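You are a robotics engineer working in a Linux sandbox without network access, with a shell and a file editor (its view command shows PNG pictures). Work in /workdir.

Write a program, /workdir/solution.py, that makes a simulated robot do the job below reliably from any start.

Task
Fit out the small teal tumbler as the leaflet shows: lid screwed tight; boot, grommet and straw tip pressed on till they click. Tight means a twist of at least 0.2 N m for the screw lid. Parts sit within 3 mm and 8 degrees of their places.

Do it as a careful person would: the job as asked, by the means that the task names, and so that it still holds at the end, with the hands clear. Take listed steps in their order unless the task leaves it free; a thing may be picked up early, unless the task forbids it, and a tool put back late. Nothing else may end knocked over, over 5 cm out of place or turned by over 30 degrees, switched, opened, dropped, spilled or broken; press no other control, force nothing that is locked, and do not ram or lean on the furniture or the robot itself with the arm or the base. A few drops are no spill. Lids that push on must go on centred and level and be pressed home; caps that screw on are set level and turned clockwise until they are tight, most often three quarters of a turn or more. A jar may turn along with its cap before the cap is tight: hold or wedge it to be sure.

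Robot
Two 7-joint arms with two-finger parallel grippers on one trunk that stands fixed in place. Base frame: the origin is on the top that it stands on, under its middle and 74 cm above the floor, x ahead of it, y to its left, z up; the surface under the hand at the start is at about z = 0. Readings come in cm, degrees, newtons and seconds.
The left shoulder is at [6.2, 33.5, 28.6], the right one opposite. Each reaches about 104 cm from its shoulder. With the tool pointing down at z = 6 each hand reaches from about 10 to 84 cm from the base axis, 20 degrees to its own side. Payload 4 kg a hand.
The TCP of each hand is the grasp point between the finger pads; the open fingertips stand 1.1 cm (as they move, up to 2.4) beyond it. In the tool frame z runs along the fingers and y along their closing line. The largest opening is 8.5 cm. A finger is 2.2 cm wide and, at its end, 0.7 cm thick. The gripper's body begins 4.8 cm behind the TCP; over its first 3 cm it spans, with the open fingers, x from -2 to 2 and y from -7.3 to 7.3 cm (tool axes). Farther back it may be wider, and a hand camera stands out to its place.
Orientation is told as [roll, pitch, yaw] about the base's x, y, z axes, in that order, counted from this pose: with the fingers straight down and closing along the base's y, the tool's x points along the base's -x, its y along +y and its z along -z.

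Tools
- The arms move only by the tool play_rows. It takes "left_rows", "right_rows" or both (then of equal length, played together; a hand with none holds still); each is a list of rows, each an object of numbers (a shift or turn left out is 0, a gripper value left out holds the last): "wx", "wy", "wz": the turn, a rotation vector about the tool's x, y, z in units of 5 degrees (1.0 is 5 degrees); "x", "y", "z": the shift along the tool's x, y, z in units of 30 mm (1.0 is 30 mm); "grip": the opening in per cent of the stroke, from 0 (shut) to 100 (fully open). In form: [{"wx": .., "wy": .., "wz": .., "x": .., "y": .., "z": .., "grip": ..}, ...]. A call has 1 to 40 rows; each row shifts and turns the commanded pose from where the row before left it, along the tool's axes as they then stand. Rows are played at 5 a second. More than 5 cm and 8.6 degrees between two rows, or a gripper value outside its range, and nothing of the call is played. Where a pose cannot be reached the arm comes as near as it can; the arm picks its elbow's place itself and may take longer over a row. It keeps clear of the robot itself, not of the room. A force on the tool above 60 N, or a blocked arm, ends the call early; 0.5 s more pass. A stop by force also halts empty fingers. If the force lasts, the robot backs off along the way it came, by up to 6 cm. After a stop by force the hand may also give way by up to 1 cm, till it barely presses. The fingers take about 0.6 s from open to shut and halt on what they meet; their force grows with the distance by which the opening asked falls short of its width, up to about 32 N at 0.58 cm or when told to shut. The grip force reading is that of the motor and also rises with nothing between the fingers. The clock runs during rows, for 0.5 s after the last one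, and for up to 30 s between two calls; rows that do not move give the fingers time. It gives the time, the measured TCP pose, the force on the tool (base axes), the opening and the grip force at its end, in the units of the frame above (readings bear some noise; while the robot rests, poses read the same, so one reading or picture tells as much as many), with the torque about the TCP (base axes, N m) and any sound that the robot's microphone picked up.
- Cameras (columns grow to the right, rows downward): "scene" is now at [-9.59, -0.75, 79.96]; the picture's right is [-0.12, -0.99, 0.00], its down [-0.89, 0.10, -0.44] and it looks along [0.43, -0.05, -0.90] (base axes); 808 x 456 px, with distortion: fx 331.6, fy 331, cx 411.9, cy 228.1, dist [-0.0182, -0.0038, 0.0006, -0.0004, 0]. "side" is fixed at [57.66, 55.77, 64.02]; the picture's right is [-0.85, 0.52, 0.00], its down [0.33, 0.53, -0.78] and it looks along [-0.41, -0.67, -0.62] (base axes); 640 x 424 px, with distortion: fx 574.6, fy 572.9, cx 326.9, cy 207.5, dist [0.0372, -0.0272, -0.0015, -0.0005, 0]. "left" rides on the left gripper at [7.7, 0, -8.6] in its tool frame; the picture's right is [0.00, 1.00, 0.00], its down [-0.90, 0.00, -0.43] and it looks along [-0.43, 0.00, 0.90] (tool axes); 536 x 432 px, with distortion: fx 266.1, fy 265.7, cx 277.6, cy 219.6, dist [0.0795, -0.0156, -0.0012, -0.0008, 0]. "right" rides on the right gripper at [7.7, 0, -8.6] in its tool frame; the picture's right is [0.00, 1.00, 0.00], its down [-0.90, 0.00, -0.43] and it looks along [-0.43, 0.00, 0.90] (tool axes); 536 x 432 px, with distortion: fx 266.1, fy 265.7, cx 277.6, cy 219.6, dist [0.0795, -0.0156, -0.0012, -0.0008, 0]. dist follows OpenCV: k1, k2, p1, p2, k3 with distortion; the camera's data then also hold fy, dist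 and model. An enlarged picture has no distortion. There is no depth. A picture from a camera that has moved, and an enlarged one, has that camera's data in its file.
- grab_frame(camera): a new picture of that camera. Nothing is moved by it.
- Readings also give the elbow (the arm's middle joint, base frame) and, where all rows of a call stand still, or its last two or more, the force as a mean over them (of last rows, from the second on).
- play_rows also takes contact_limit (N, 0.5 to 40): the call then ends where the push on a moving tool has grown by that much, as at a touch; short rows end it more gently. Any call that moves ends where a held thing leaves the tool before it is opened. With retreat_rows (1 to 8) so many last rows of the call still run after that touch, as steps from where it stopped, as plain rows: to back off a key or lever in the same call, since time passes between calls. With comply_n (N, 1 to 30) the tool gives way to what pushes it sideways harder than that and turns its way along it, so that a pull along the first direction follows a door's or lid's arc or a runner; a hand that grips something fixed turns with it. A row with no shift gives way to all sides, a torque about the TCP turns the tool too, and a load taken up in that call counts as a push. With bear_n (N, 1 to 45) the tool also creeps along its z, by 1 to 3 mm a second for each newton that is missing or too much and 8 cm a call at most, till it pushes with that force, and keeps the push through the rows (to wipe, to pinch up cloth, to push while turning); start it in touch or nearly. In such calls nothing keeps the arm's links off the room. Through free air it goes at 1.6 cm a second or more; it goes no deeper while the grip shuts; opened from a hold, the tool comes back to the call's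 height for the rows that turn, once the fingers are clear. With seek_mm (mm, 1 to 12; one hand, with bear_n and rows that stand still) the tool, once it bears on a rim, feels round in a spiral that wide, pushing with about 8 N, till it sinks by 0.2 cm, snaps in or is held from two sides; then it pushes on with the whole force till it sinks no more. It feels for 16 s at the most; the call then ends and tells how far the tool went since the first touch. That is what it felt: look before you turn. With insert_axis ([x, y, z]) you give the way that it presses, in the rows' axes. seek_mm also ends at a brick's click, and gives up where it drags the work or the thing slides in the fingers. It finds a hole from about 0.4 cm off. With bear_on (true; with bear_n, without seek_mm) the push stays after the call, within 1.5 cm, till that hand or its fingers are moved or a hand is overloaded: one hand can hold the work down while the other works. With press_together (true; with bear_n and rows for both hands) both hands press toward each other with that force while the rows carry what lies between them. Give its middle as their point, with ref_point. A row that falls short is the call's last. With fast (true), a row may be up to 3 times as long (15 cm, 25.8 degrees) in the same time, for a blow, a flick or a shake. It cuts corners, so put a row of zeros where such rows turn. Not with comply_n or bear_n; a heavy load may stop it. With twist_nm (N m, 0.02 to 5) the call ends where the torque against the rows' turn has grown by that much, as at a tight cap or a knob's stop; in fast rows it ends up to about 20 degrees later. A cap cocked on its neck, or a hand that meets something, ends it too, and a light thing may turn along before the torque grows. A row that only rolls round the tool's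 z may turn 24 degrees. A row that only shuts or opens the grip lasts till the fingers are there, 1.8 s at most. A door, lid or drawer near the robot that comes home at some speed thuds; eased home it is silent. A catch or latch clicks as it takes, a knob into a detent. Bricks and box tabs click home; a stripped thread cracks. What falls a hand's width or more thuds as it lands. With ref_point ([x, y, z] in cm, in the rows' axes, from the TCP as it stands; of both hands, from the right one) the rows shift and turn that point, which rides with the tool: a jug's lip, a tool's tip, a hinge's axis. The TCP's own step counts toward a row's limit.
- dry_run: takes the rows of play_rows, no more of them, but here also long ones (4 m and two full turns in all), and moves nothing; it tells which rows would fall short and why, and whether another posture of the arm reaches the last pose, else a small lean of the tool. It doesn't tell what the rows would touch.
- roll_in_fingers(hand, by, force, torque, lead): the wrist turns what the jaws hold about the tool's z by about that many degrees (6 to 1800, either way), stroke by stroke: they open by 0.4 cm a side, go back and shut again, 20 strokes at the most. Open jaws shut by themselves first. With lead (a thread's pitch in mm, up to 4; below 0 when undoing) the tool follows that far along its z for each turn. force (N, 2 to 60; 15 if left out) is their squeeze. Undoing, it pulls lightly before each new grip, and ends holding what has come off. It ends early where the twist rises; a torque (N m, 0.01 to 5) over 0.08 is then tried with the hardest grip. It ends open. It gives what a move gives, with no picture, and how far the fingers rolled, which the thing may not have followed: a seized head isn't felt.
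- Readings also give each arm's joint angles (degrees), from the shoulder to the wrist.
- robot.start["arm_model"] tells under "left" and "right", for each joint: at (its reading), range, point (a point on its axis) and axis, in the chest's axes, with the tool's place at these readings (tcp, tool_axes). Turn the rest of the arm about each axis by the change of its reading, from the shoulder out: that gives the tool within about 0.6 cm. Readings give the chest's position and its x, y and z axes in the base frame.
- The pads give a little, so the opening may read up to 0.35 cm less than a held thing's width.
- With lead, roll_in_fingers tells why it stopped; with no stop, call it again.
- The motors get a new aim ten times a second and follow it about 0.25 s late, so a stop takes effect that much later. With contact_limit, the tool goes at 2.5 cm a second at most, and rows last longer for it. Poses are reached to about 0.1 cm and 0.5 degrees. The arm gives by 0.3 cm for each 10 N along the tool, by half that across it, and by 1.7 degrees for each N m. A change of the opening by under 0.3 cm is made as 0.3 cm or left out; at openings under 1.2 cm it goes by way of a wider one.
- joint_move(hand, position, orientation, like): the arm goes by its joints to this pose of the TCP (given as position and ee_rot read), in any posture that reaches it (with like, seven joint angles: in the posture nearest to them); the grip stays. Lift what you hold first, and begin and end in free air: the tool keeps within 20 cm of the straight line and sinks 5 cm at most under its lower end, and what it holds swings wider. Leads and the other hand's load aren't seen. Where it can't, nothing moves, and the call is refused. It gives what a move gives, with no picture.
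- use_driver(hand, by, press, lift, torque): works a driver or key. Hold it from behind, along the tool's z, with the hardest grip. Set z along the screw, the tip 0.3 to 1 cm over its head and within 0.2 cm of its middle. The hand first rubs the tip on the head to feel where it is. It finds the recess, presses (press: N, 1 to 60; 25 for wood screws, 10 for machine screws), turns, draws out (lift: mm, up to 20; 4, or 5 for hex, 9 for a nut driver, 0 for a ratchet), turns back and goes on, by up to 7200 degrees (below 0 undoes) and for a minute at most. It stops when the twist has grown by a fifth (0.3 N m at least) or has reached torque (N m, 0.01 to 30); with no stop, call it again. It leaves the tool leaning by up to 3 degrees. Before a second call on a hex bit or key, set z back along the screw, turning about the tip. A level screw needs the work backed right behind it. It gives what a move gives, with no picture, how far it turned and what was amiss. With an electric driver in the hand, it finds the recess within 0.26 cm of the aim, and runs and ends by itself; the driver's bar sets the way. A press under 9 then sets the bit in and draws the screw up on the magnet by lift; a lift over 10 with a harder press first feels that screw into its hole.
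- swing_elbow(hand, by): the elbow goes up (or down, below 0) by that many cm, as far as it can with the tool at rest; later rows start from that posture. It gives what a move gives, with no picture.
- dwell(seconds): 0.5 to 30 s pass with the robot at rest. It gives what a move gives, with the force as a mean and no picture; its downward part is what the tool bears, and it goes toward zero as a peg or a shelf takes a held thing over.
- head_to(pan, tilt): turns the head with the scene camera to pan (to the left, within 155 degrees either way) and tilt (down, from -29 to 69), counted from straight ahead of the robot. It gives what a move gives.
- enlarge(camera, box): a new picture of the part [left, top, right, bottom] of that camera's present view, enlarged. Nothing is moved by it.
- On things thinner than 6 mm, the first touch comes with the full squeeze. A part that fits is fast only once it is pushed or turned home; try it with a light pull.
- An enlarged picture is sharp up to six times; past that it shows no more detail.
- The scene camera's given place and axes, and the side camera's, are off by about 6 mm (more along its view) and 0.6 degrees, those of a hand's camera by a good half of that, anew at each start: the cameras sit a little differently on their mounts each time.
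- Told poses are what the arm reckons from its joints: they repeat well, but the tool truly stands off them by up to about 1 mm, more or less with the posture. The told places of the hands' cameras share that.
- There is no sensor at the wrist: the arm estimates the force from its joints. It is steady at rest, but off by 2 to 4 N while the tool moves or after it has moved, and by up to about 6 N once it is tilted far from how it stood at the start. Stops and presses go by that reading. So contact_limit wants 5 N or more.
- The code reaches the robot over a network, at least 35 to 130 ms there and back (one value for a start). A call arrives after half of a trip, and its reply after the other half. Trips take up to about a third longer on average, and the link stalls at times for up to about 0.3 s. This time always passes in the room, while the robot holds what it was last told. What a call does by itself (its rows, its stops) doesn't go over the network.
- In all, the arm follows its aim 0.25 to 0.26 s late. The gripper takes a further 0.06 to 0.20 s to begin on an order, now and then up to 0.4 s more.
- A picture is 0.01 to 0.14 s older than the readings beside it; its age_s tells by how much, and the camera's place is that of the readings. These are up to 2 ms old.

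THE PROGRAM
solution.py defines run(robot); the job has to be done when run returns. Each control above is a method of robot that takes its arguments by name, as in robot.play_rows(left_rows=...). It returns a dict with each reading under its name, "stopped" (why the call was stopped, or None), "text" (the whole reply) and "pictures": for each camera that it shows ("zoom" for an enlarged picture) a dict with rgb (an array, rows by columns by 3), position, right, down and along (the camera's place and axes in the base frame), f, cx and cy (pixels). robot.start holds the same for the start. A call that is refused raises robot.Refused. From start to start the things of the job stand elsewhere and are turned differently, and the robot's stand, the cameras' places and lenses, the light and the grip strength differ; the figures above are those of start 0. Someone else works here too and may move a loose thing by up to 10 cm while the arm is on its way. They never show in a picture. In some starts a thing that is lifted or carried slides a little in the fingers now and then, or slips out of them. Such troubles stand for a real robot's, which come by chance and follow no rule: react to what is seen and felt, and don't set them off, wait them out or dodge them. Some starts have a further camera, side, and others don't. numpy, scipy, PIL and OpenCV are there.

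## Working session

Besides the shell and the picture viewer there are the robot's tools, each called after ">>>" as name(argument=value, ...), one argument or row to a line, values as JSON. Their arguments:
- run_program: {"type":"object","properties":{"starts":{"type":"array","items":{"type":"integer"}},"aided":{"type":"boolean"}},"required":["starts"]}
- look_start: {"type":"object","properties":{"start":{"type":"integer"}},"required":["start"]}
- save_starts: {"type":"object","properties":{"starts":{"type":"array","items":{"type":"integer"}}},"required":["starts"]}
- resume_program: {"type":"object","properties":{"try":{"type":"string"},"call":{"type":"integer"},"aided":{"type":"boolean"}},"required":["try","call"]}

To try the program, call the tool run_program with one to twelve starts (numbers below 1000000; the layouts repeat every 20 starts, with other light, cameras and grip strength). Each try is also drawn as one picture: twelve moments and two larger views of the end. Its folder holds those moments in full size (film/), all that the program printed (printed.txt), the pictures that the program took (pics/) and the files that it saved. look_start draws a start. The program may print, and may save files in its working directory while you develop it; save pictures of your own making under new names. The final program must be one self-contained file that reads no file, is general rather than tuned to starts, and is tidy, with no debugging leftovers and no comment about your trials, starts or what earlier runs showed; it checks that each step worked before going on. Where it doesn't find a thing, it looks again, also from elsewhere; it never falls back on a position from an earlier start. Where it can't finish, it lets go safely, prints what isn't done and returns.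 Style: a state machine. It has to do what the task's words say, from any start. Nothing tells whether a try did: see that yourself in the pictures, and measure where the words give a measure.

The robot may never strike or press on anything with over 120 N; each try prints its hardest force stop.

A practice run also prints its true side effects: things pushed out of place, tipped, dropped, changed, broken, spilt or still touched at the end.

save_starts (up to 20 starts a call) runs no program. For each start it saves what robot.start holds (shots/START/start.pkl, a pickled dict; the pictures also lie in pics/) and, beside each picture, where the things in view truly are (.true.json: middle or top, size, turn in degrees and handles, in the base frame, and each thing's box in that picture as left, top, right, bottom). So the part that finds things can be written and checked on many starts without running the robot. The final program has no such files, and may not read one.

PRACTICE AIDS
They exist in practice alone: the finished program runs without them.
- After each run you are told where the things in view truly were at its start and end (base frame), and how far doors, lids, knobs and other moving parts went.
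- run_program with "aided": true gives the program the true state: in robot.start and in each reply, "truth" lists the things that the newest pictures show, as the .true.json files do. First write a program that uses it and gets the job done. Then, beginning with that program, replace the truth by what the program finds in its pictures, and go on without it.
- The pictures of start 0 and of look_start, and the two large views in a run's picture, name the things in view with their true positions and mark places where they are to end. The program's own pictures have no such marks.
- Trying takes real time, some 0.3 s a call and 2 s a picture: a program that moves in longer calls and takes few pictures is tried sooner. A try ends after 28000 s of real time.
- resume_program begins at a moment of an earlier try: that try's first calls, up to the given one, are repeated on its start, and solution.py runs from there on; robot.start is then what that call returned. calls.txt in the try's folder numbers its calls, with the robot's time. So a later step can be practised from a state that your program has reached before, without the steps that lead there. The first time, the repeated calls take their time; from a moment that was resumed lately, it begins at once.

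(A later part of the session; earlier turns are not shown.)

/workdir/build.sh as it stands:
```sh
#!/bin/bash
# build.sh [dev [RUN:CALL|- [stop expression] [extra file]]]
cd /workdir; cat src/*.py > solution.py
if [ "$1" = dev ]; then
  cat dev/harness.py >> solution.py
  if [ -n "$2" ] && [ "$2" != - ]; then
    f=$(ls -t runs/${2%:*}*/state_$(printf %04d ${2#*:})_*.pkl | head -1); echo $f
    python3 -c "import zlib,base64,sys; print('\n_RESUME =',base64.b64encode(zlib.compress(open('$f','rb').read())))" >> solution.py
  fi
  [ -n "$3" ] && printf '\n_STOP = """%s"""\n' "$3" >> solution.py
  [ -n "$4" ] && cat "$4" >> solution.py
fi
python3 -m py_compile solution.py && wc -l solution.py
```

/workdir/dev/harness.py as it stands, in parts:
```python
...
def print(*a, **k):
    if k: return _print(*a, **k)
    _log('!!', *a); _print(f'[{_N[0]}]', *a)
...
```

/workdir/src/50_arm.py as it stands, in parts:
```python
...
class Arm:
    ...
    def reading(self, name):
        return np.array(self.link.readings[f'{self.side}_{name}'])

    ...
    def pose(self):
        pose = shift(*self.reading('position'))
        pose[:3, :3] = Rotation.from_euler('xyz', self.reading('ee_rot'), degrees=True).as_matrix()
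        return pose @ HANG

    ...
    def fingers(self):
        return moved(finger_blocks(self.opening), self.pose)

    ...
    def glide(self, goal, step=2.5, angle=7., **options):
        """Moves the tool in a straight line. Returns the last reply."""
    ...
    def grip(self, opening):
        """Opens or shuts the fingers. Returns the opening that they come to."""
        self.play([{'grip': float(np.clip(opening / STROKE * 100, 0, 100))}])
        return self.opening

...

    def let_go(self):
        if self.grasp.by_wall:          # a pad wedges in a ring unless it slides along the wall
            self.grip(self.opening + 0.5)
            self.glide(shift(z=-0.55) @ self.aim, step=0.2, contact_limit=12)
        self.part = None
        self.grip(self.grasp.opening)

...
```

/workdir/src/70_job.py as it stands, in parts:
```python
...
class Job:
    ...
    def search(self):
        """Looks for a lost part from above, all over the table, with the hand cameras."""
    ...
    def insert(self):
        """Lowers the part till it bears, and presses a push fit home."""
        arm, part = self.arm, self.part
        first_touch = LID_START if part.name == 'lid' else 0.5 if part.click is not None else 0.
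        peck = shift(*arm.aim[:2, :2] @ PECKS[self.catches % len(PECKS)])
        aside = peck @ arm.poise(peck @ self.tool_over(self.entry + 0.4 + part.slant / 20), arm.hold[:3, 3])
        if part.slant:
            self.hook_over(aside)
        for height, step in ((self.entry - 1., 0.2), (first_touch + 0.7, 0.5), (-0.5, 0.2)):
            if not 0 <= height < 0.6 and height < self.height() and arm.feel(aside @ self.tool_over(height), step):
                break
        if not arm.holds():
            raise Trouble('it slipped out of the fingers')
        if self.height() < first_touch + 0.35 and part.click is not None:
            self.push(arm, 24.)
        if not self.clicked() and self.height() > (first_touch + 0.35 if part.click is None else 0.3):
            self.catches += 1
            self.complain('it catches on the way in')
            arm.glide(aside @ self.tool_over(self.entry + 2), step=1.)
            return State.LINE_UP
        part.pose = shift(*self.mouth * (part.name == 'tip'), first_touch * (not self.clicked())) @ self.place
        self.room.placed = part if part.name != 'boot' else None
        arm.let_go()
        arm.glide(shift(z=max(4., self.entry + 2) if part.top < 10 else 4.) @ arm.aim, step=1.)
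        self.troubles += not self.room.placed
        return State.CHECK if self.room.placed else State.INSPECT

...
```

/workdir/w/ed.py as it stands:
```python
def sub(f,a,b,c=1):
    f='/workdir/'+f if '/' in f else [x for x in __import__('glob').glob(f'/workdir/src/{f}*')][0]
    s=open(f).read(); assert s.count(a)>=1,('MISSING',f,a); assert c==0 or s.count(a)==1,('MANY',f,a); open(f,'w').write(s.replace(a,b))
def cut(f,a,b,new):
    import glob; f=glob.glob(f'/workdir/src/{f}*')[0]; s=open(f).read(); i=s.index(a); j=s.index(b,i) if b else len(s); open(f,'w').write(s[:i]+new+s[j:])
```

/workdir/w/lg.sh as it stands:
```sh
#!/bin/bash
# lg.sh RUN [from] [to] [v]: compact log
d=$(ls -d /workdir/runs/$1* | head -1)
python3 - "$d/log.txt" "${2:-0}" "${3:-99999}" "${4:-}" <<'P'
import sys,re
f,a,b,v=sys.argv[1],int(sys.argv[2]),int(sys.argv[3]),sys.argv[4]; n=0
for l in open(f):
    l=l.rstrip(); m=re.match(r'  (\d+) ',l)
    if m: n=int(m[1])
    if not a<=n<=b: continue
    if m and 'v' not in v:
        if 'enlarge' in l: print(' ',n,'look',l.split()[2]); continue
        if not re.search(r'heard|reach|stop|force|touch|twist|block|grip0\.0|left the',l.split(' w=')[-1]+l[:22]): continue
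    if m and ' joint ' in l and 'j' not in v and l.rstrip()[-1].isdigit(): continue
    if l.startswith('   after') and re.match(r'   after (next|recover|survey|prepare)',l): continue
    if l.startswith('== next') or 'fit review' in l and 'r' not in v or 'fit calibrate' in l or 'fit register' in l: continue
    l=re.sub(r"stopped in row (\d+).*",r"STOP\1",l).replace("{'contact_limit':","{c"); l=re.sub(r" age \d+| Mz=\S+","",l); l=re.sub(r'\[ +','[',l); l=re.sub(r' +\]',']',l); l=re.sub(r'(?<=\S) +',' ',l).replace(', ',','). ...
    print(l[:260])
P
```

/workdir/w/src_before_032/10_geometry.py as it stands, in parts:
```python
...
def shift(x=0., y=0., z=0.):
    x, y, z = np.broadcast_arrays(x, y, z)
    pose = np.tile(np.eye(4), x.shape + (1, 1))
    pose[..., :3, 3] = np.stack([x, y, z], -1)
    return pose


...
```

```bash
cd /workdir; cat > w/s5.py <<'E'
import glob,re,sys
n=0
for f in sorted(g for a in sys.argv[1:] for g in glob.glob(f'/workdir/runs/{a}*/log.txt')):
    L=open(f).read().split('\n')
    for i,l in enumerate(L):
        if l.startswith('== insert seal'):
            j=i+1
            while not L[j].startswith('=='): j+=1
            B=[x for x in L[i:j] if re.match(r'  \d+ [lr] ',x)]
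            k=[q for q,x in enumerate(B) if 'grip' in x]
            if not k: continue
            out=[]
            for x in B[k[0]-1:]:
                m=re.search(r'p=\[.*?, .*?, (.*?)\].*F=\[.*?, .*?, (.*?)\].*w=(\S+) T\[(.*?), (.*?), (.*?)\]/(\d+) T\[(.*?), (.*?), (.*?)\]/(\d+)',x)
                if m: out.append(f'{m[1]} F{float(m[2]):.0f} s{m[6]}/{m[7]} t{m[11]}')
            print(f.split('/')[-2],' | '.join(out))
E
python3 w/s5.py 02[5-9] 03 | cut -c1-150
```

```text
025_start202 15.38 F0 s13.0/1 t0 | 15.4 F0 s13.0/2 t1 | 14.78 F0 s12.9/0 t0 | 14.78 F-0 s12.9/0 t0 | 18.85 F-2 s12.9/0 t0
025_start212 15.58 F-2 s13.3/6 t0 | 15.57 F-2 s12.9/0 t0 | 15.09 F-1 s12.9/0 t0 | 15.07 F-3 s12.9/0 t0 | 19.05 F-2 s12.9/0 t0
025_start213 15.35 F-0 s13.0/0 t0 | 15.34 F-1 s12.9/0 t0 | 14.78 F-1 s12.9/0 t0 | 14.78 F-1 s12.9/0 t0 | 18.85 F-0 s12.9/0 t0
025_start217 15.36 F3 s13.0/1 t0 | 15.35 F2 s12.9/0 t0 | 14.83 F2 s12.9/0 t0 | 14.83 F2 s12.9/0 t0 | 18.82 F0 s12.9/0 t0
026_start300 15.46 F3 s13.1/3 t0 | 15.45 F2 s12.9/0 t0 | 14.92 F2 s12.9/0 t0 | 14.91 F2 s12.9/0 t0 | 18.9 F2 s12.9/0 t0
026_start301 15.3 F-1 s13.0/0 t0 | 15.32 F-0 s13.0/0 t0 | 14.76 F-1 s12.9/0 t0 | 14.75 F-1 s12.9/0 t0 | 18.8 F-1 s12.9/0 t0
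026_start303 15.29 F2 s13.0/0 t0 | 15.29 F2 s12.9/0 t0 | 14.73 F0 s12.9/0 t0 | 14.73 F0 s12.9/0 t0 | 18.79 F2 s12.9/0 t0
026_start305 15.36 F0 s13.0/1 t0 | 15.35 F0 s12.9/0 t0 | 14.84 F1 s12.9/0 t0 | 14.84 F1 s12.9/0 t0 | 18.81 F-2 s12.9/0 t0
026_start311 15.36 F3 s13.0/1 t0 | 15.35 F2 s12.9/0 t0 | 14.83 F2 s12.9/0 t0 | 14.84 F2 s12.9/0 t0 | 18.77 F-1 s12.9/0 t0
026_start319 15.31 F1 s13.0/0 t0 | 15.3 F1 s12.9/0 t0 | 14.77 F1 s12.9/0 t0 | 14.77 F1 s12.9/0 t0 | 18.74 F-1 s12.9/0 t0
027_start320 15.39 F2 s13.0/0 t0 | 15.42 F3 s13.0/0 t1 | 15.22 F11 s12.9/0 t0 | 15.2 F3 s12.9/0 t0 | 18.83 F-1 s12.9/0 t0
027_start325 15.34 F3 s12.9/0 t0 | 15.34 F2 s12.9/0 t0 | 14.77 F3 s12.9/0 t0 | 14.76 F3 s12.9/0 t0 | 18.83 F2 s12.9/0 t0
031_start322 15.32 F1 s12.9/0 t0 | 15.37 F2 s13.0/1 t1 | 14.76 F1 s12.9/0 t0 | 14.75 F1 s12.9/0 t0 | 18.75 F-1 s12.9/0 t0
031_start324 15.33 F0 s12.9/0 t0 | 15.33 F-0 s12.9/0 t0 | 14.75 F2 s12.9/0 t0 | 14.75 F1 s12.9/0 t0 | 18.8 F-1 s12.9/0 t0
031_start326 15.34 F1 s13.0/1 t0 | 15.36 F-0 s12.9/0 t0 | 14.79 F-1 s12.9/0 t0 | 14.79 F-1 s12.9/0 t0 | 18.79 F-3 s12.9/0 t0
031_start327 15.35 F-1 s13.0/0 t0 | 15.35 F-2 s12.9/0 t0 | 14.8 F-2 s12.9/0 t0 | 14.79 F-2 s12.9/0 t0 | 18.8 F-3 s12.9/0 t0
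031_start329 15.3 F-0 s13.0/0 t0 | 15.29 F-1 s12.9/0 t0 | 14.78 F-0 s12.9/0 t0 | 14.78 F-0 s12.9/0 t0 | 18.77 F-1 s12.9/0 t0
031_start330 15.35 F2 s13.0/1 t0 | 15.34 F1 s12.9/0 t0 | 14.81 F1 s12.9/0 t0 | 14.81 F1 s12.9/0 t0 | 18.87 F0 s12.9/0 t0
031_start334 15.34 F4 s13.1/1 t0 | 15.33 F3 s12.9/0 t0 | 14.81 F2 s12.9/0 t0 | 14.8 F2 s12.9/0 t0 | 18.84 F1 s12.9/0 t0
037_start400 15.38 F2 s13.0/1 t0 | 15.38 F1 s12.9/0 t0 | 14.83 F1 s12.9/0 t0 | 14.83 F1 s12.9/0 t0 | 18.83 F-2 s12.9/0 t0
037_start401 15.35 F1 s13.0/1 t0 | 15.33 F-0 s12.9/0 t0 | 14.82 F-0 s12.9/0 t0 | 14.82 F-0 s12.9/0 t0 | 18.82 F-2 s12.9/0 t0
037_start402 15.28 F3 s13.0/1 t0 | 15.3 F2 s13.0/0 t1 | 14.79 F1 s12.9/0 t0 | 14.78 F1 s12.9/0 t0 | 18.81 F-0 s12.9/0 t0
037_start403 15.34 F1 s13.0/1 t0 | 15.32 F0 s12.9/0 t0 | 14.81 F0 s12.9/0 t0 | 14.81 F0 s12.9/0 t0 | 18.82 F-1 s12.9/0 t0
037_start404 15.36 F1 s13.0/1 t0 | 15.37 F0 s13.0/1 t1 | 15.25 F8 s12.9/0 t0 | 15.32 F3 s13.0/2 t2 | 18.82 F-1 s16.5/1 t0
037_start404 15.36 F2 s13.0/1 t0 | 15.39 F2 s13.0/0 t1 | 14.81 F-0 s12.9/0 t0 | 14.81 F-0 s12.9/0 t0 | 18.86 F-2 s12.9/0 t0
037_start405 15.3 F-0 s13.0/1 t0 | 15.28 F-1 s12.9/0 t0 | 14.7 F1 s12.9/0 t0 | 14.71 F1 s12.9/0 t0 | 18.73 F0 s12.9/0 t0
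037_start406 15.38 F0 s12.9/0 t0 | 15.35 F0 s12.9/0 t0 | 14.87 F0 s12.9/0 t0 | 14.87 F0 s12.9/0 t0 | 18.87 F-0 s12.9/0 t0
037_start407 15.29 F2 s13.0/0 t0 | 15.29 F1 s12.9/0 t0 | 14.68 F1 s12.9/0 t0 | 14.69 F1 s12.9/0 t0 | 18.72 F-1 s12.9/0 t0
037_start408 15.37 F1 s13.0/1 t0 | 15.3 F-1 s12.9/0 t0 | 14.79 F1 s12.9/0 t0 | 14.79 F1 s12.9/0 t0 | 18.85 F-1 s12.9/0 t0
037_start409 15.37 F-1 s13.0/1 t0 | 15.41 F1 s13.0/0 t1 | 14.82 F-0 s12.9/0 t0 | 14.82 F-0 s12.9/0 t0 | 18.87 F-2 s12.9/0 t0
037_start410 15.33 F1 s12.9/0 t0 | 15.38 F0 s13.0/1 t1 | 14.74 F0 s12.9/0 t0 | 14.74 F0 s12.9/0 t0 | 18.81 F-2 s12.9/0 t0
037_start411 15.32 F-0 s13.0/1 t0 | 15.32 F-1 s12.9/0 t0 | 14.76 F1 s12.9/0 t0 | 14.76 F1 s12.9/0 t0 | 18.81 F-2 s12.9/0 t0
```

```bash
cd /workdir; python3 - <<'E'
import sys; sys.path.insert(0,'w')
from ed import *
sub('50','''    def let_go(self):
        if self.grasp.by_wall:          # a pad wedges in a ring unless it slides along the wall
            self.grip(self.opening + 0.5)
            self.glide(shift(z=-0.55) @ self.aim, step=0.2, contact_limit=12)
''','''    def let_go(self, force=8.):
        """Opens the fingers. A pad that may be wedged in a ring slides down its wall first, with that force at most."""
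        if self.grasp.by_wall:
            self.grip(self.opening + 0.5)
            free = self.pose[2, 3] - 0.42
            for _ in range(7):
                if self.pose[2, 3] > free and self.reading('force')[2] < force:
                    self.glide(shift(z=-0.25) @ self.aim)
''')
sub('70','''        self.room.placed = part if part.name != 'boot' else None
        arm.let_go()
''','''        self.room.placed = part if part.name != 'boot' else None
        arm.let_go(30.)
''')
E
./build.sh dev 037_start404:165 "self.part.name=='lid'"; grep -n '^16[0-9]\b' runs/037_start404/calls.txt | cut -c1-100 | head
```

```text
runs/037_start404/state_0165_insert.pkl
2566 solution.py
160:160 259.2 s joint_move
161:161 260.9 s joint_move
162:162 261.9 s play_rows
163:163 262.0 s enlarge
164:164 263.5 s play_rows
165:165 263.6 s enlarge
166:166 264.9 s play_rows
167:167 265.9 s play_rows
168:168 266.9 s play_rows
169:169 269.2 s play_rows
```

>>> resume_program(
  try="037_start404",
  call=165,
  aided=true,
)

```text
start 404: the program ran to its end; ended at 282 s after 15 calls; force stops 0; side effects: none; picture: runs/038_start404/film.png
truly, at the start (base frame, cm): silicone boot middle [24.0, -10.6, 1.3], turned -70.0 degrees; ring handle middle [23.5, 5.2, 5.9], turned -87.0 degrees; seal ring middle [23.5, 15.1, 2.9], turned -87.0 degrees; drinking straw middle [34.9, -33.8, 9.1], turned -85.0 degrees; daisy topper middle [23.6, -30.3, 3.2], turned -85.0 degrees; small teal tumbler middle [32.6, 11.7, 4.6], turned -78.0 degrees; screw lid middle [31.8, -19.7, 2.4], turned 68.0 degrees; straw grommet middle [25.7, -19.9, 0.8], turned -159.0 degrees; straw tip middle [24.0, -35.8, 3.9], turned -85.0 degrees; tumbler leaflet middle [53.2, -10.1, 13.3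], turned -91.0 degrees; mica tub middle [61.5, -72.0, 3.5], turned -74.0 degrees; cup parts board middle [29.3, 9.1, 4.6], turned -87.0 degrees; lid parts board middle [29.6, -29.8, 1.7], turned -85.0 degrees
truly, at the end (base frame, cm): silicone boot middle [27.3, -7.2, 1.3], turned -90.0 degrees; ring handle middle [26.5, -8.5, 8.4], turned -119.0 degrees; seal ring middle [27.3, -7.3, 12.9], turned -99.0 degrees; drinking straw middle [34.9, -33.8, 9.1], turned -85.0 degrees; daisy topper middle [23.6, -30.3, 3.2], turned -85.0 degrees; small teal tumbler middle [27.3, -7.2, 6.8], turned -75.0 degrees; screw lid middle [31.8, -19.7, 2.4], turned 68.0 degrees; straw grommet middle [25.7, -19.9, 0.8], turned -159.0 degrees; straw tip middle [24.0, -35.8, 3.9], turned -85.0 degrees; cup parts board middle [29.3, 9.1, 4.6], turned -87.0 degrees; tumbler leaflet middle [53.2, -10.1, 13.3], turned -91.0 degrees; lid parts board middle [29.6, -29.8, 1.7], turned -85.0 degrees
[180] Not done: lid, grommet, straw, daisy, tip
cpu 1
```

```bash
cd /workdir; w/lg.sh 038_start404 165 180 v | grep -vE 'settled|look_for 0... [^s]|board' | cut -c1-180
```

```text
  166 l n2 t=264.7 p=[25.62,-8.25,16.74] r=[1.4,1.1,119.9] F=[-1.3,-0.7,0.2] w=1.09 T[27.3,-7.2,14.4]/1 T[27.3,-7.2,6.8]/0
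  167 l n2 t=265.7 p=[25.62,-8.3,16.52] r=[1.4,1.1,119.9] F=[-0.9,-0.5,0.0] w=1.09 T[27.3,-7.3,14.1]/1 T[27.3,-7.2,6.8]/0
  168 l n2 t=266.7 p=[25.67,-8.31,16.27] r=[1.4,1.1,119.9] F=[-1.7,-0.1,0.0] w=1.09 T[27.4,-7.3,13.9]/1 T[27.3,-7.2,6.8]/0
  169 l n9 t=269.1 p=[25.55,-8.32,15.37] r=[1.4,1.1,119.9] F=[0.0,0.3,0.3] w=1.09 T[27.3,-7.3,13.0]/1 T[27.3,-7.2,6.8]/0 {c 6.0} STOP9
  170 l n4 t=270.5 p=[25.53,-8.41,15.39] r=[1.3,1.2,120.0] F=[-1.0,-1.1,0.9] w=1.09 T[27.3,-7.4,13.0]/1 T[27.3,-7.3,6.8]/1 {c 6.0} STOP4
  171 l grip1.6 t=271.6 p=[25.52,-8.4,15.38] r=[1.3,1.2,120.0] F=[-1.6,-1.6,-0.3] w=1.55 T[27.5,-7.2,13.0]/1 T[27.4,-7.2,6.8]/1
  172 l n2 t=272.6 p=[25.51,-8.46,15.34] r=[1.2,1.5,119.9] F=[-2.4,-0.9,3.6] w=1.55 T[27.5,-7.3,13.0]/1 T[27.4,-7.2,6.8]/1
  173 l n2 t=273.6 p=[25.57,-8.48,15.26] r=[1.1,1.6,119.9] F=[-2.0,0.3,8.0] w=1.58 T[27.4,-7.4,12.9]/1 T[27.3,-7.3,6.8]/1
  174 l n2 t=274.6 p=[25.68,-8.48,15.17] r=[1.1,1.7,120.0] F=[-1.4,0.6,10.1] w=1.68 T[27.3,-7.5,13.0]/1 T[27.3,-7.4,6.8]/1
  175 l n2 t=275.6 p=[25.6,-8.19,14.21] r=[1.2,1.0,120.0] F=[-1.2,-1.1,-2.0] w=1.58 T[27.3,-7.3,12.9]/0 T[27.3,-7.2,6.8]/0
  176 l grip2.5 t=276.6 p=[25.57,-8.31,14.33] r=[1.2,1.2,119.9] F=[-2.2,-0.8,0.4] w=2.48 T[27.3,-7.3,12.9]/0 T[27.3,-7.2,6.8]/0
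  177 l n5 t=278.3 p=[25.6,-8.33,18.36] r=[1.2,1.3,120.0] F=[0.7,-2.3,-1.4] w=2.48 T[27.3,-7.3,12.9]/0 T[27.3,-7.2,6.8]/0
   after insert cpu 0.0: seal at [27.3 -7.42 12.93] err [-0. -0.12 0.03] tilt 0.0/0
== check seal [177]
  179 l grip8.5 t=281.7 p=[27.27,-7.42,25.35] r=[-0.1,0.1,120.0] F=[0.1,0.9,-2.0] w=8.51 T[27.3,-7.3,12.9]/0 T[27.3,-7.2,6.8]/0
  180 enlarge left [186,112,364,256]
     fit cup_shift score 0.79 shown 0.53 step [0.07 -0.13 0.] [-0. -0.01 -0.]
     fit <genexpr>:seal score 0.90 shown 1.00 step [-0.07 -0.01 0.04] [-0.14 -0.19 -0.1]
     fit <genexpr>:seal score 0.90 shown 1.00 step [-0.07 -0. 0.04] [-0.18 -0.43 -0.]
     look_on_cup seal at [27.3 -7.56 12.97] err [-0. -0.26 0.07] tilt 0.2/0
   after check cpu 0.8: seal at [27.36 -7.55 12.93] err [0.06 -0.25 0.03] tilt 0.0/0
!! Not done: lid,grommet,straw,daisy,tip
```

```bash
cd /workdir; w/lg.sh 037_start409 28 92 | grep -vE 'settled:[^t]|look_for 0... [^t]|look_for 0... tip|board|settled:tip' | cut -c1-170; echo ====; w/lg.sh 037_start411 316 340 v| grep -v 'fit see_hold' | cut -c1-170
```

```text
  28 look scene
  29 look scene
     look_for 0.75 tumbler at [37.65 16.01 4.65] err [0.35 -0.19 0.05] tilt 90.0/90
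     fit look_for:handle score 0.86 shown 1.00 step [-0.01 -0. 0.01] [0.03 -0.02 -0.17]
     fit settled:tumbler score 0.77 shown 1.00 step [0. -0. -0.] [-0. 0. 0.01]
== inspect boot [29]
  34 look right
     fit look_for:boot score 0.77 shown 1.00 step [-0.37 0.17 -0.01] [0.21 0.43 -0.68]
   after inspect cpu 2.1: boot at [26.49 -0.64 1.27] err [-0.21 0.06 -0.03] tilt 0.0/0
== inspect tumbler [34]
  38 look right
     fit look_for:tumbler score 0.15 shown 1.00 step [0.39 -0.52 0.09] [0.01 -0.01 0.67]
     look_for 0.80 tumbler at [36.32 18.77 4.79] err [-0.28 0.07 0.09] tilt 88.6/90
     fit settled:tumbler score 0.86 shown 1.00 step [-0.01 -0.03 0.] [-0. 0. 0.48]
!! tumbler: it lies elsewhere
   after inspect cpu 2.6: tumbler at [36.35 18.76 4.7] err [-0.25 0.06 0.] tilt 90.0/90
== inspect tumbler [38]
  42 look right
     fit look_for:tumbler score 0.87 shown 1.00 step [0.13 0.09 -0.08] [-0.25 0.07 0.07]
     look_for 0.84 tumbler at [36.49 18.84 4.57] err [-0.11 0.14 -0.13] tilt 88.6/90
     fit settled:tumbler score 0.85 shown 1.00 step [0. -0.01 -0.] [-0. 0. 0.53]
   after inspect cpu 2.4: tumbler at [36.46 18.86 4.7] err [-0.14 0.16 -0.] tilt 90.0/90
== pick tumbler [42]
  45 look right
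     fit pick:tumbler score 0.70 shown 1.00 step [0.04 -0.04 0.01] [-0.01 0. -0.13]
  48 r grip0.0 t=87.0 p=[36.84,19.09,5.65] r=[-15.1,0.0,-105.2] F=[0.1,-0.6,1.1] w=5.73 T[36.6,18.7,4.7]/90
   after pick cpu 0.8: tumbler at [36.49 18.8 8.72] err [-0.11 0.1 0.02] tilt 90.0/90
== hand_over tumbler [49]
  50 look right
     fit see_hold score 0.51 shown 0.95 step [-0.02 -0.06 0.01] [-0.04 2.05 -0.42]
     fit see_hold score 0.72 shown 0.94 step [-0.01 -0.04 0.11] [-0.26 0.33 0.03]
  56 look left
     fit see_hold score 0.73 shown 0.90 step [-0.09 0.03 -0.16] [-0.01 -0.94 -0.98]
     fit see_hold score 0.73 shown 0.89 step [-0.1 0.06 -0.18] [0.29 -0.82 -0.78]
  59 l grip0.0 t=109.8 p=[29.32,9.84,24.66] r=[-6.9,-0.9,80.5] F=[0.6,-0.3,-0.6] w=5.16 T[30.2,9.9,18.1]/7
   after hand_over cpu 4.2: tumbler at [30.05 9.89 18.03] err [-0.05 -0.11 0.03] tilt 6.6/6
== line_up tumbler [61]
  68 look left
     fit see_hold score 0.72 shown 0.97 step [-0.06 0.08 -0.01] [-0.05 0.11 -0.04]
     fit see_hold score 0.73 shown 0.97 step [0. 0.08 -0.08] [-0.38 0.96 -0.16]
     fit cup_shift score 0.75 shown 0.54 step [0.19 -0.18 -0.] [0. 0. 0.]
     held tumbler at [26.34 -0.59 13.33] err [-0.06 0.01 0.03] tilt 0.3/1 | top boot at [26.68 -0.82 1.27] err [-0.02 -0.12 -0.03] tilt 0.0/0
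  70 look left
     fit cup_shift score 0.79 shown 0.53 step [-0.03 0.01 -0.] [0. 0. 0.]
     held tumbler at [26.7 -0.79 10.09] err [-0.1 0.01 0.09] tilt 0.3/1 | top boot at [26.65 -0.81 1.27] err [-0.05 -0.11 -0.03] tilt 0.0/0
   after line_up cpu 0.5: tumbler at [26.7 -0.79 10.09] err [-0.1 0.01 0.09] tilt 0.3/1
== insert tumbler [70]
  74 l n9 t=131.3 p=[26.81,-0.95,15.35] r=[-0.1,-0.1,119.7] F=[-0.7,1.2,1.3] w=5.16 T[26.8,-0.9,8.7]/1 {c 6.0} STOP6
  75 l n6 t=132.7 p=[26.79,-0.87,15.31] r=[0.0,-0.1,119.7] F=[-1.2,1.2,1.0] w=5.16 T[26.8,-0.8,8.7]/1 {c 6.0} STOP4
!! tumbler: it catches on the way in
   after insert cpu 0.0: tumbler at [26.66 -0.83 10.81] err [-0.04 -0.03 0.01] tilt 0.3/1
== line_up tumbler [76]
  80 look left
     fit see_hold score 0.73 shown 0.97 step [0.12 -0.03 -0.01] [-0.13 0.77 0.]
     fit see_hold score 0.73 shown 0.97 step [0.13 -0.03 -0.02] [-0.12 0.76 0.16]
     fit cup_shift score 0.84 shown 0.44 step [-0.24 -0.04 -0.] [0. -0. -0.]
     held tumbler at [26.54 -0.91 13.4] err [-0.26 -0.11 0.1] tilt 0.8/1 | top boot at [26.41 -0.84 1.27] err [-0.29 -0.14 -0.03] tilt 0.0/0
  82 look left
     fit cup_shift score 0.91 shown 0.52 step [0.03 0.06 -0.] [0. 0. -0.]
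     held tumbler at [26.53 -0.83 10.09] err [-0.27 -0.13 0.09] tilt 0.9/1 | top boot at [26.43 -0.78 1.27] err [-0.27 -0.08 -0.03] tilt 0.0/0
   after line_up cpu 0.4: tumbler at [26.53 -0.83 10.09] err [-0.27 -0.13 0.09] tilt 0.9/1
== insert tumbler [82]
  86 l n9 t=147.7 p=[26.56,-0.96,15.21] r=[0.1,-0.1,44.9] F=[-0.2,0.9,-1.2] w=5.16 T[26.7,-0.8,8.6]/1 {c 6.0} STOP7
  88 l n10 t=151.8 p=[26.41,-0.92,13.51] r=[-0.1,0.0,44.4] F=[-0.8,1.2,0.1] w=5.16 T[26.6,-0.8,6.9]/0 {c 6.0} STOP9
  89 l n5 t=153.1 p=[26.45,-0.88,13.51] r=[-0.1,0.0,44.4] F=[-0.5,0.1,0.7] w=5.16 T[26.7,-0.8,6.9]/0 {c 6.0} STOP4
====
  316 l grip2.0 t=538.9 p=[38.08,-3.39,3.49] r=[0.0,21.5,75.0] F=[-0.7,0.3,-1.0] w=2.04 T[37.9,-4.1,0.9]/51 T[23.3,-6.5,6.8]/0
  317 l n9 t=541.3 p=[38.11,-3.4,7.5] r=[0.0,21.5,75.0] F=[-0.3,0.4,-0.1] w=2.04 T[37.9,-4.1,5.0]/51 T[23.3,-6.5,6.8]/0 {c 15}
   after pick cpu 0.9: grommet at [37.95 -4.09 4.99] err [0.05 0.01 -0.01] tilt 51.5/51
== line_up grommet [317]
  320 l n2 t=548.3 p=[22.52,-5.15,21.18] r=[0.0,-30.1,-60.1] F=[-0.8,0.0,-0.6] w=2.04 T[23.3,-6.5,19.0]/1 T[23.3,-6.5,6.8]/0
  321 enlarge left [168,139,372,303]
     fit cup_shift score 0.87 shown 0.40 step [-0.08 -0.1 0.] [0. 0. -0.]
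     held grommet at [23.16 -6.54 19.06] err [-0.14 -0.04 0.06] tilt 0.1/1 | top lid at [23.17 -6.61 12.85] err [-0.13 -0.11 0.05] tilt 0.0/0
  322 l n3 t=550.2 p=[22.51,-5.22,17.88] r=[0.1,-30.0,-59.6] F=[0.9,2.1,-1.1] w=2.12 T[23.3,-6.5,15.7]/1 T[23.3,-6.5,6.8]/0
  323 enlarge left [187,176,346,303]
     fit cup_shift score 0.85 shown 0.37 step [-0.01 -0. -0.] [0. -0. -0.]
     held grommet at [23.16 -6.59 15.75] err [-0.14 -0.09 0.05] tilt 0.6/1 | top lid at [23.16 -6.61 12.85] err [-0.14 -0.11 0.05] tilt 0.0/0
   after line_up cpu 1.1: grommet at [23.16 -6.59 15.75] err [-0.14 -0.09 0.05] tilt 0.6/1
== insert grommet [323]
  324 l n2 t=551.8 p=[22.51,-5.21,17.55] r=[0.6,-30.2,-60.4] F=[0.2,1.4,-0.6] w=2.12 T[23.3,-6.5,15.4]/1 T[23.3,-6.5,6.8]/0
  325 l n2 t=552.8 p=[22.53,-5.19,17.35] r=[0.6,-30.2,-60.4] F=[0.4,1.2,-1.2] w=2.12 T[23.3,-6.5,15.2]/1 T[23.3,-6.5,6.8]/0
  326 l n2 t=553.8 p=[22.46,-5.32,17.11] r=[0.6,-30.2,-60.4] F=[1.1,1.9,-1.5] w=2.12 T[23.2,-6.6,15.0]/1 T[23.3,-6.5,6.8]/0
  327 l n9 t=555.8 p=[22.49,-5.27,16.48] r=[0.6,-30.5,-60.4] F=[-0.4,2.4,-0.6] w=2.12 T[23.3,-6.6,14.3]/2 T[23.3,-6.6,6.8]/0 {c 6.0} STOP7
  328 l n5 t=557.1 p=[22.49,-5.28,16.47] r=[0.9,-30.4,-60.6] F=[-1.2,2.2,0.8] w=2.12 T[23.3,-6.6,14.3]/2 T[23.3,-6.6,6.8]/0 {c 6.0} STOP3
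  329 l n2 t=558.1 p=[22.48,-5.28,16.45] r=[0.9,-30.4,-60.6] F=[-1.5,2.3,2.5] w=2.12 T[23.3,-6.6,14.3]/2 T[23.3,-6.6,6.8]/0
  330 l n2 t=559.1 p=[22.47,-5.3,16.44] r=[0.9,-30.5,-60.6] F=[-1.4,2.4,5.0] w=2.12 T[23.3,-6.6,14.3]/2 T[23.3,-6.6,6.8]/0
  331 l n2 t=560.3 p=[22.47,-5.36,16.43] r=[0.5,-30.3,-60.4] F=[-1.1,2.8,9.6] w=2.12 T[23.2,-6.7,14.3]/2 T[23.3,-6.6,6.8]/0
  332 l n2 t=561.4 p=[22.43,-5.34,16.42] r=[0.6,-30.4,-60.4] F=[-1.3,1.7,9.8] w=2.12 T[23.2,-6.7,14.3]/2 T[23.3,-6.6,6.7]/0
  333 l n2 t=562.4 p=[22.43,-5.35,16.42] r=[0.6,-30.5,-60.4] F=[-1.4,2.1,12.3] w=2.12 T[23.2,-6.7,14.3]/2 T[23.2,-6.6,6.7]/0
  334 l n2 t=563.4 p=[22.42,-5.38,16.41] r=[0.6,-30.5,-60.5] F=[-1.5,2.3,14.9] w=2.12 T[23.2,-6.7,14.3]/2 T[23.2,-6.7,6.7]/0
  335 l n2 t=564.4 p=[22.43,-5.42,16.4] r=[0.7,-30.7,-60.5] F=[-1.6,3.7,20.2] w=2.12 T[23.2,-6.8,14.3]/2 T[23.3,-6.7,6.7]/0
  336 l n2 t=565.4 p=[22.43,-5.42,16.39] r=[0.7,-30.8,-60.5] F=[-1.7,3.2,21.9] w=2.12 T[23.2,-6.8,14.3]/2 T[23.3,-6.7,6.7]/0
  337 l n2 t=566.4 p=[22.43,-5.45,16.39] r=[0.7,-30.9,-60.5] F=[-1.8,3.5,24.4] w=2.12 T[23.2,-6.8,14.3]/2 T[23.3,-6.8,6.7]/0
!! grommet: it catches on the way in
  338 l n5 t=568.0 p=[22.43,-5.21,18.7] r=[0.7,-29.8,-60.5] F=[-0.3,0.3,-1.6] w=2.12 T[23.2,-6.5,16.6]/1 T[23.3,-6.7,6.8]/0
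   after insert cpu 0.0: grommet at [23.08 -6.57 16.56] err [-0.12 -0.07 -0.04] tilt 0.4/1
== line_up grommet [338]
```

```bash
cd /workdir; ./build.sh dev
```

```text
2562 solution.py
```

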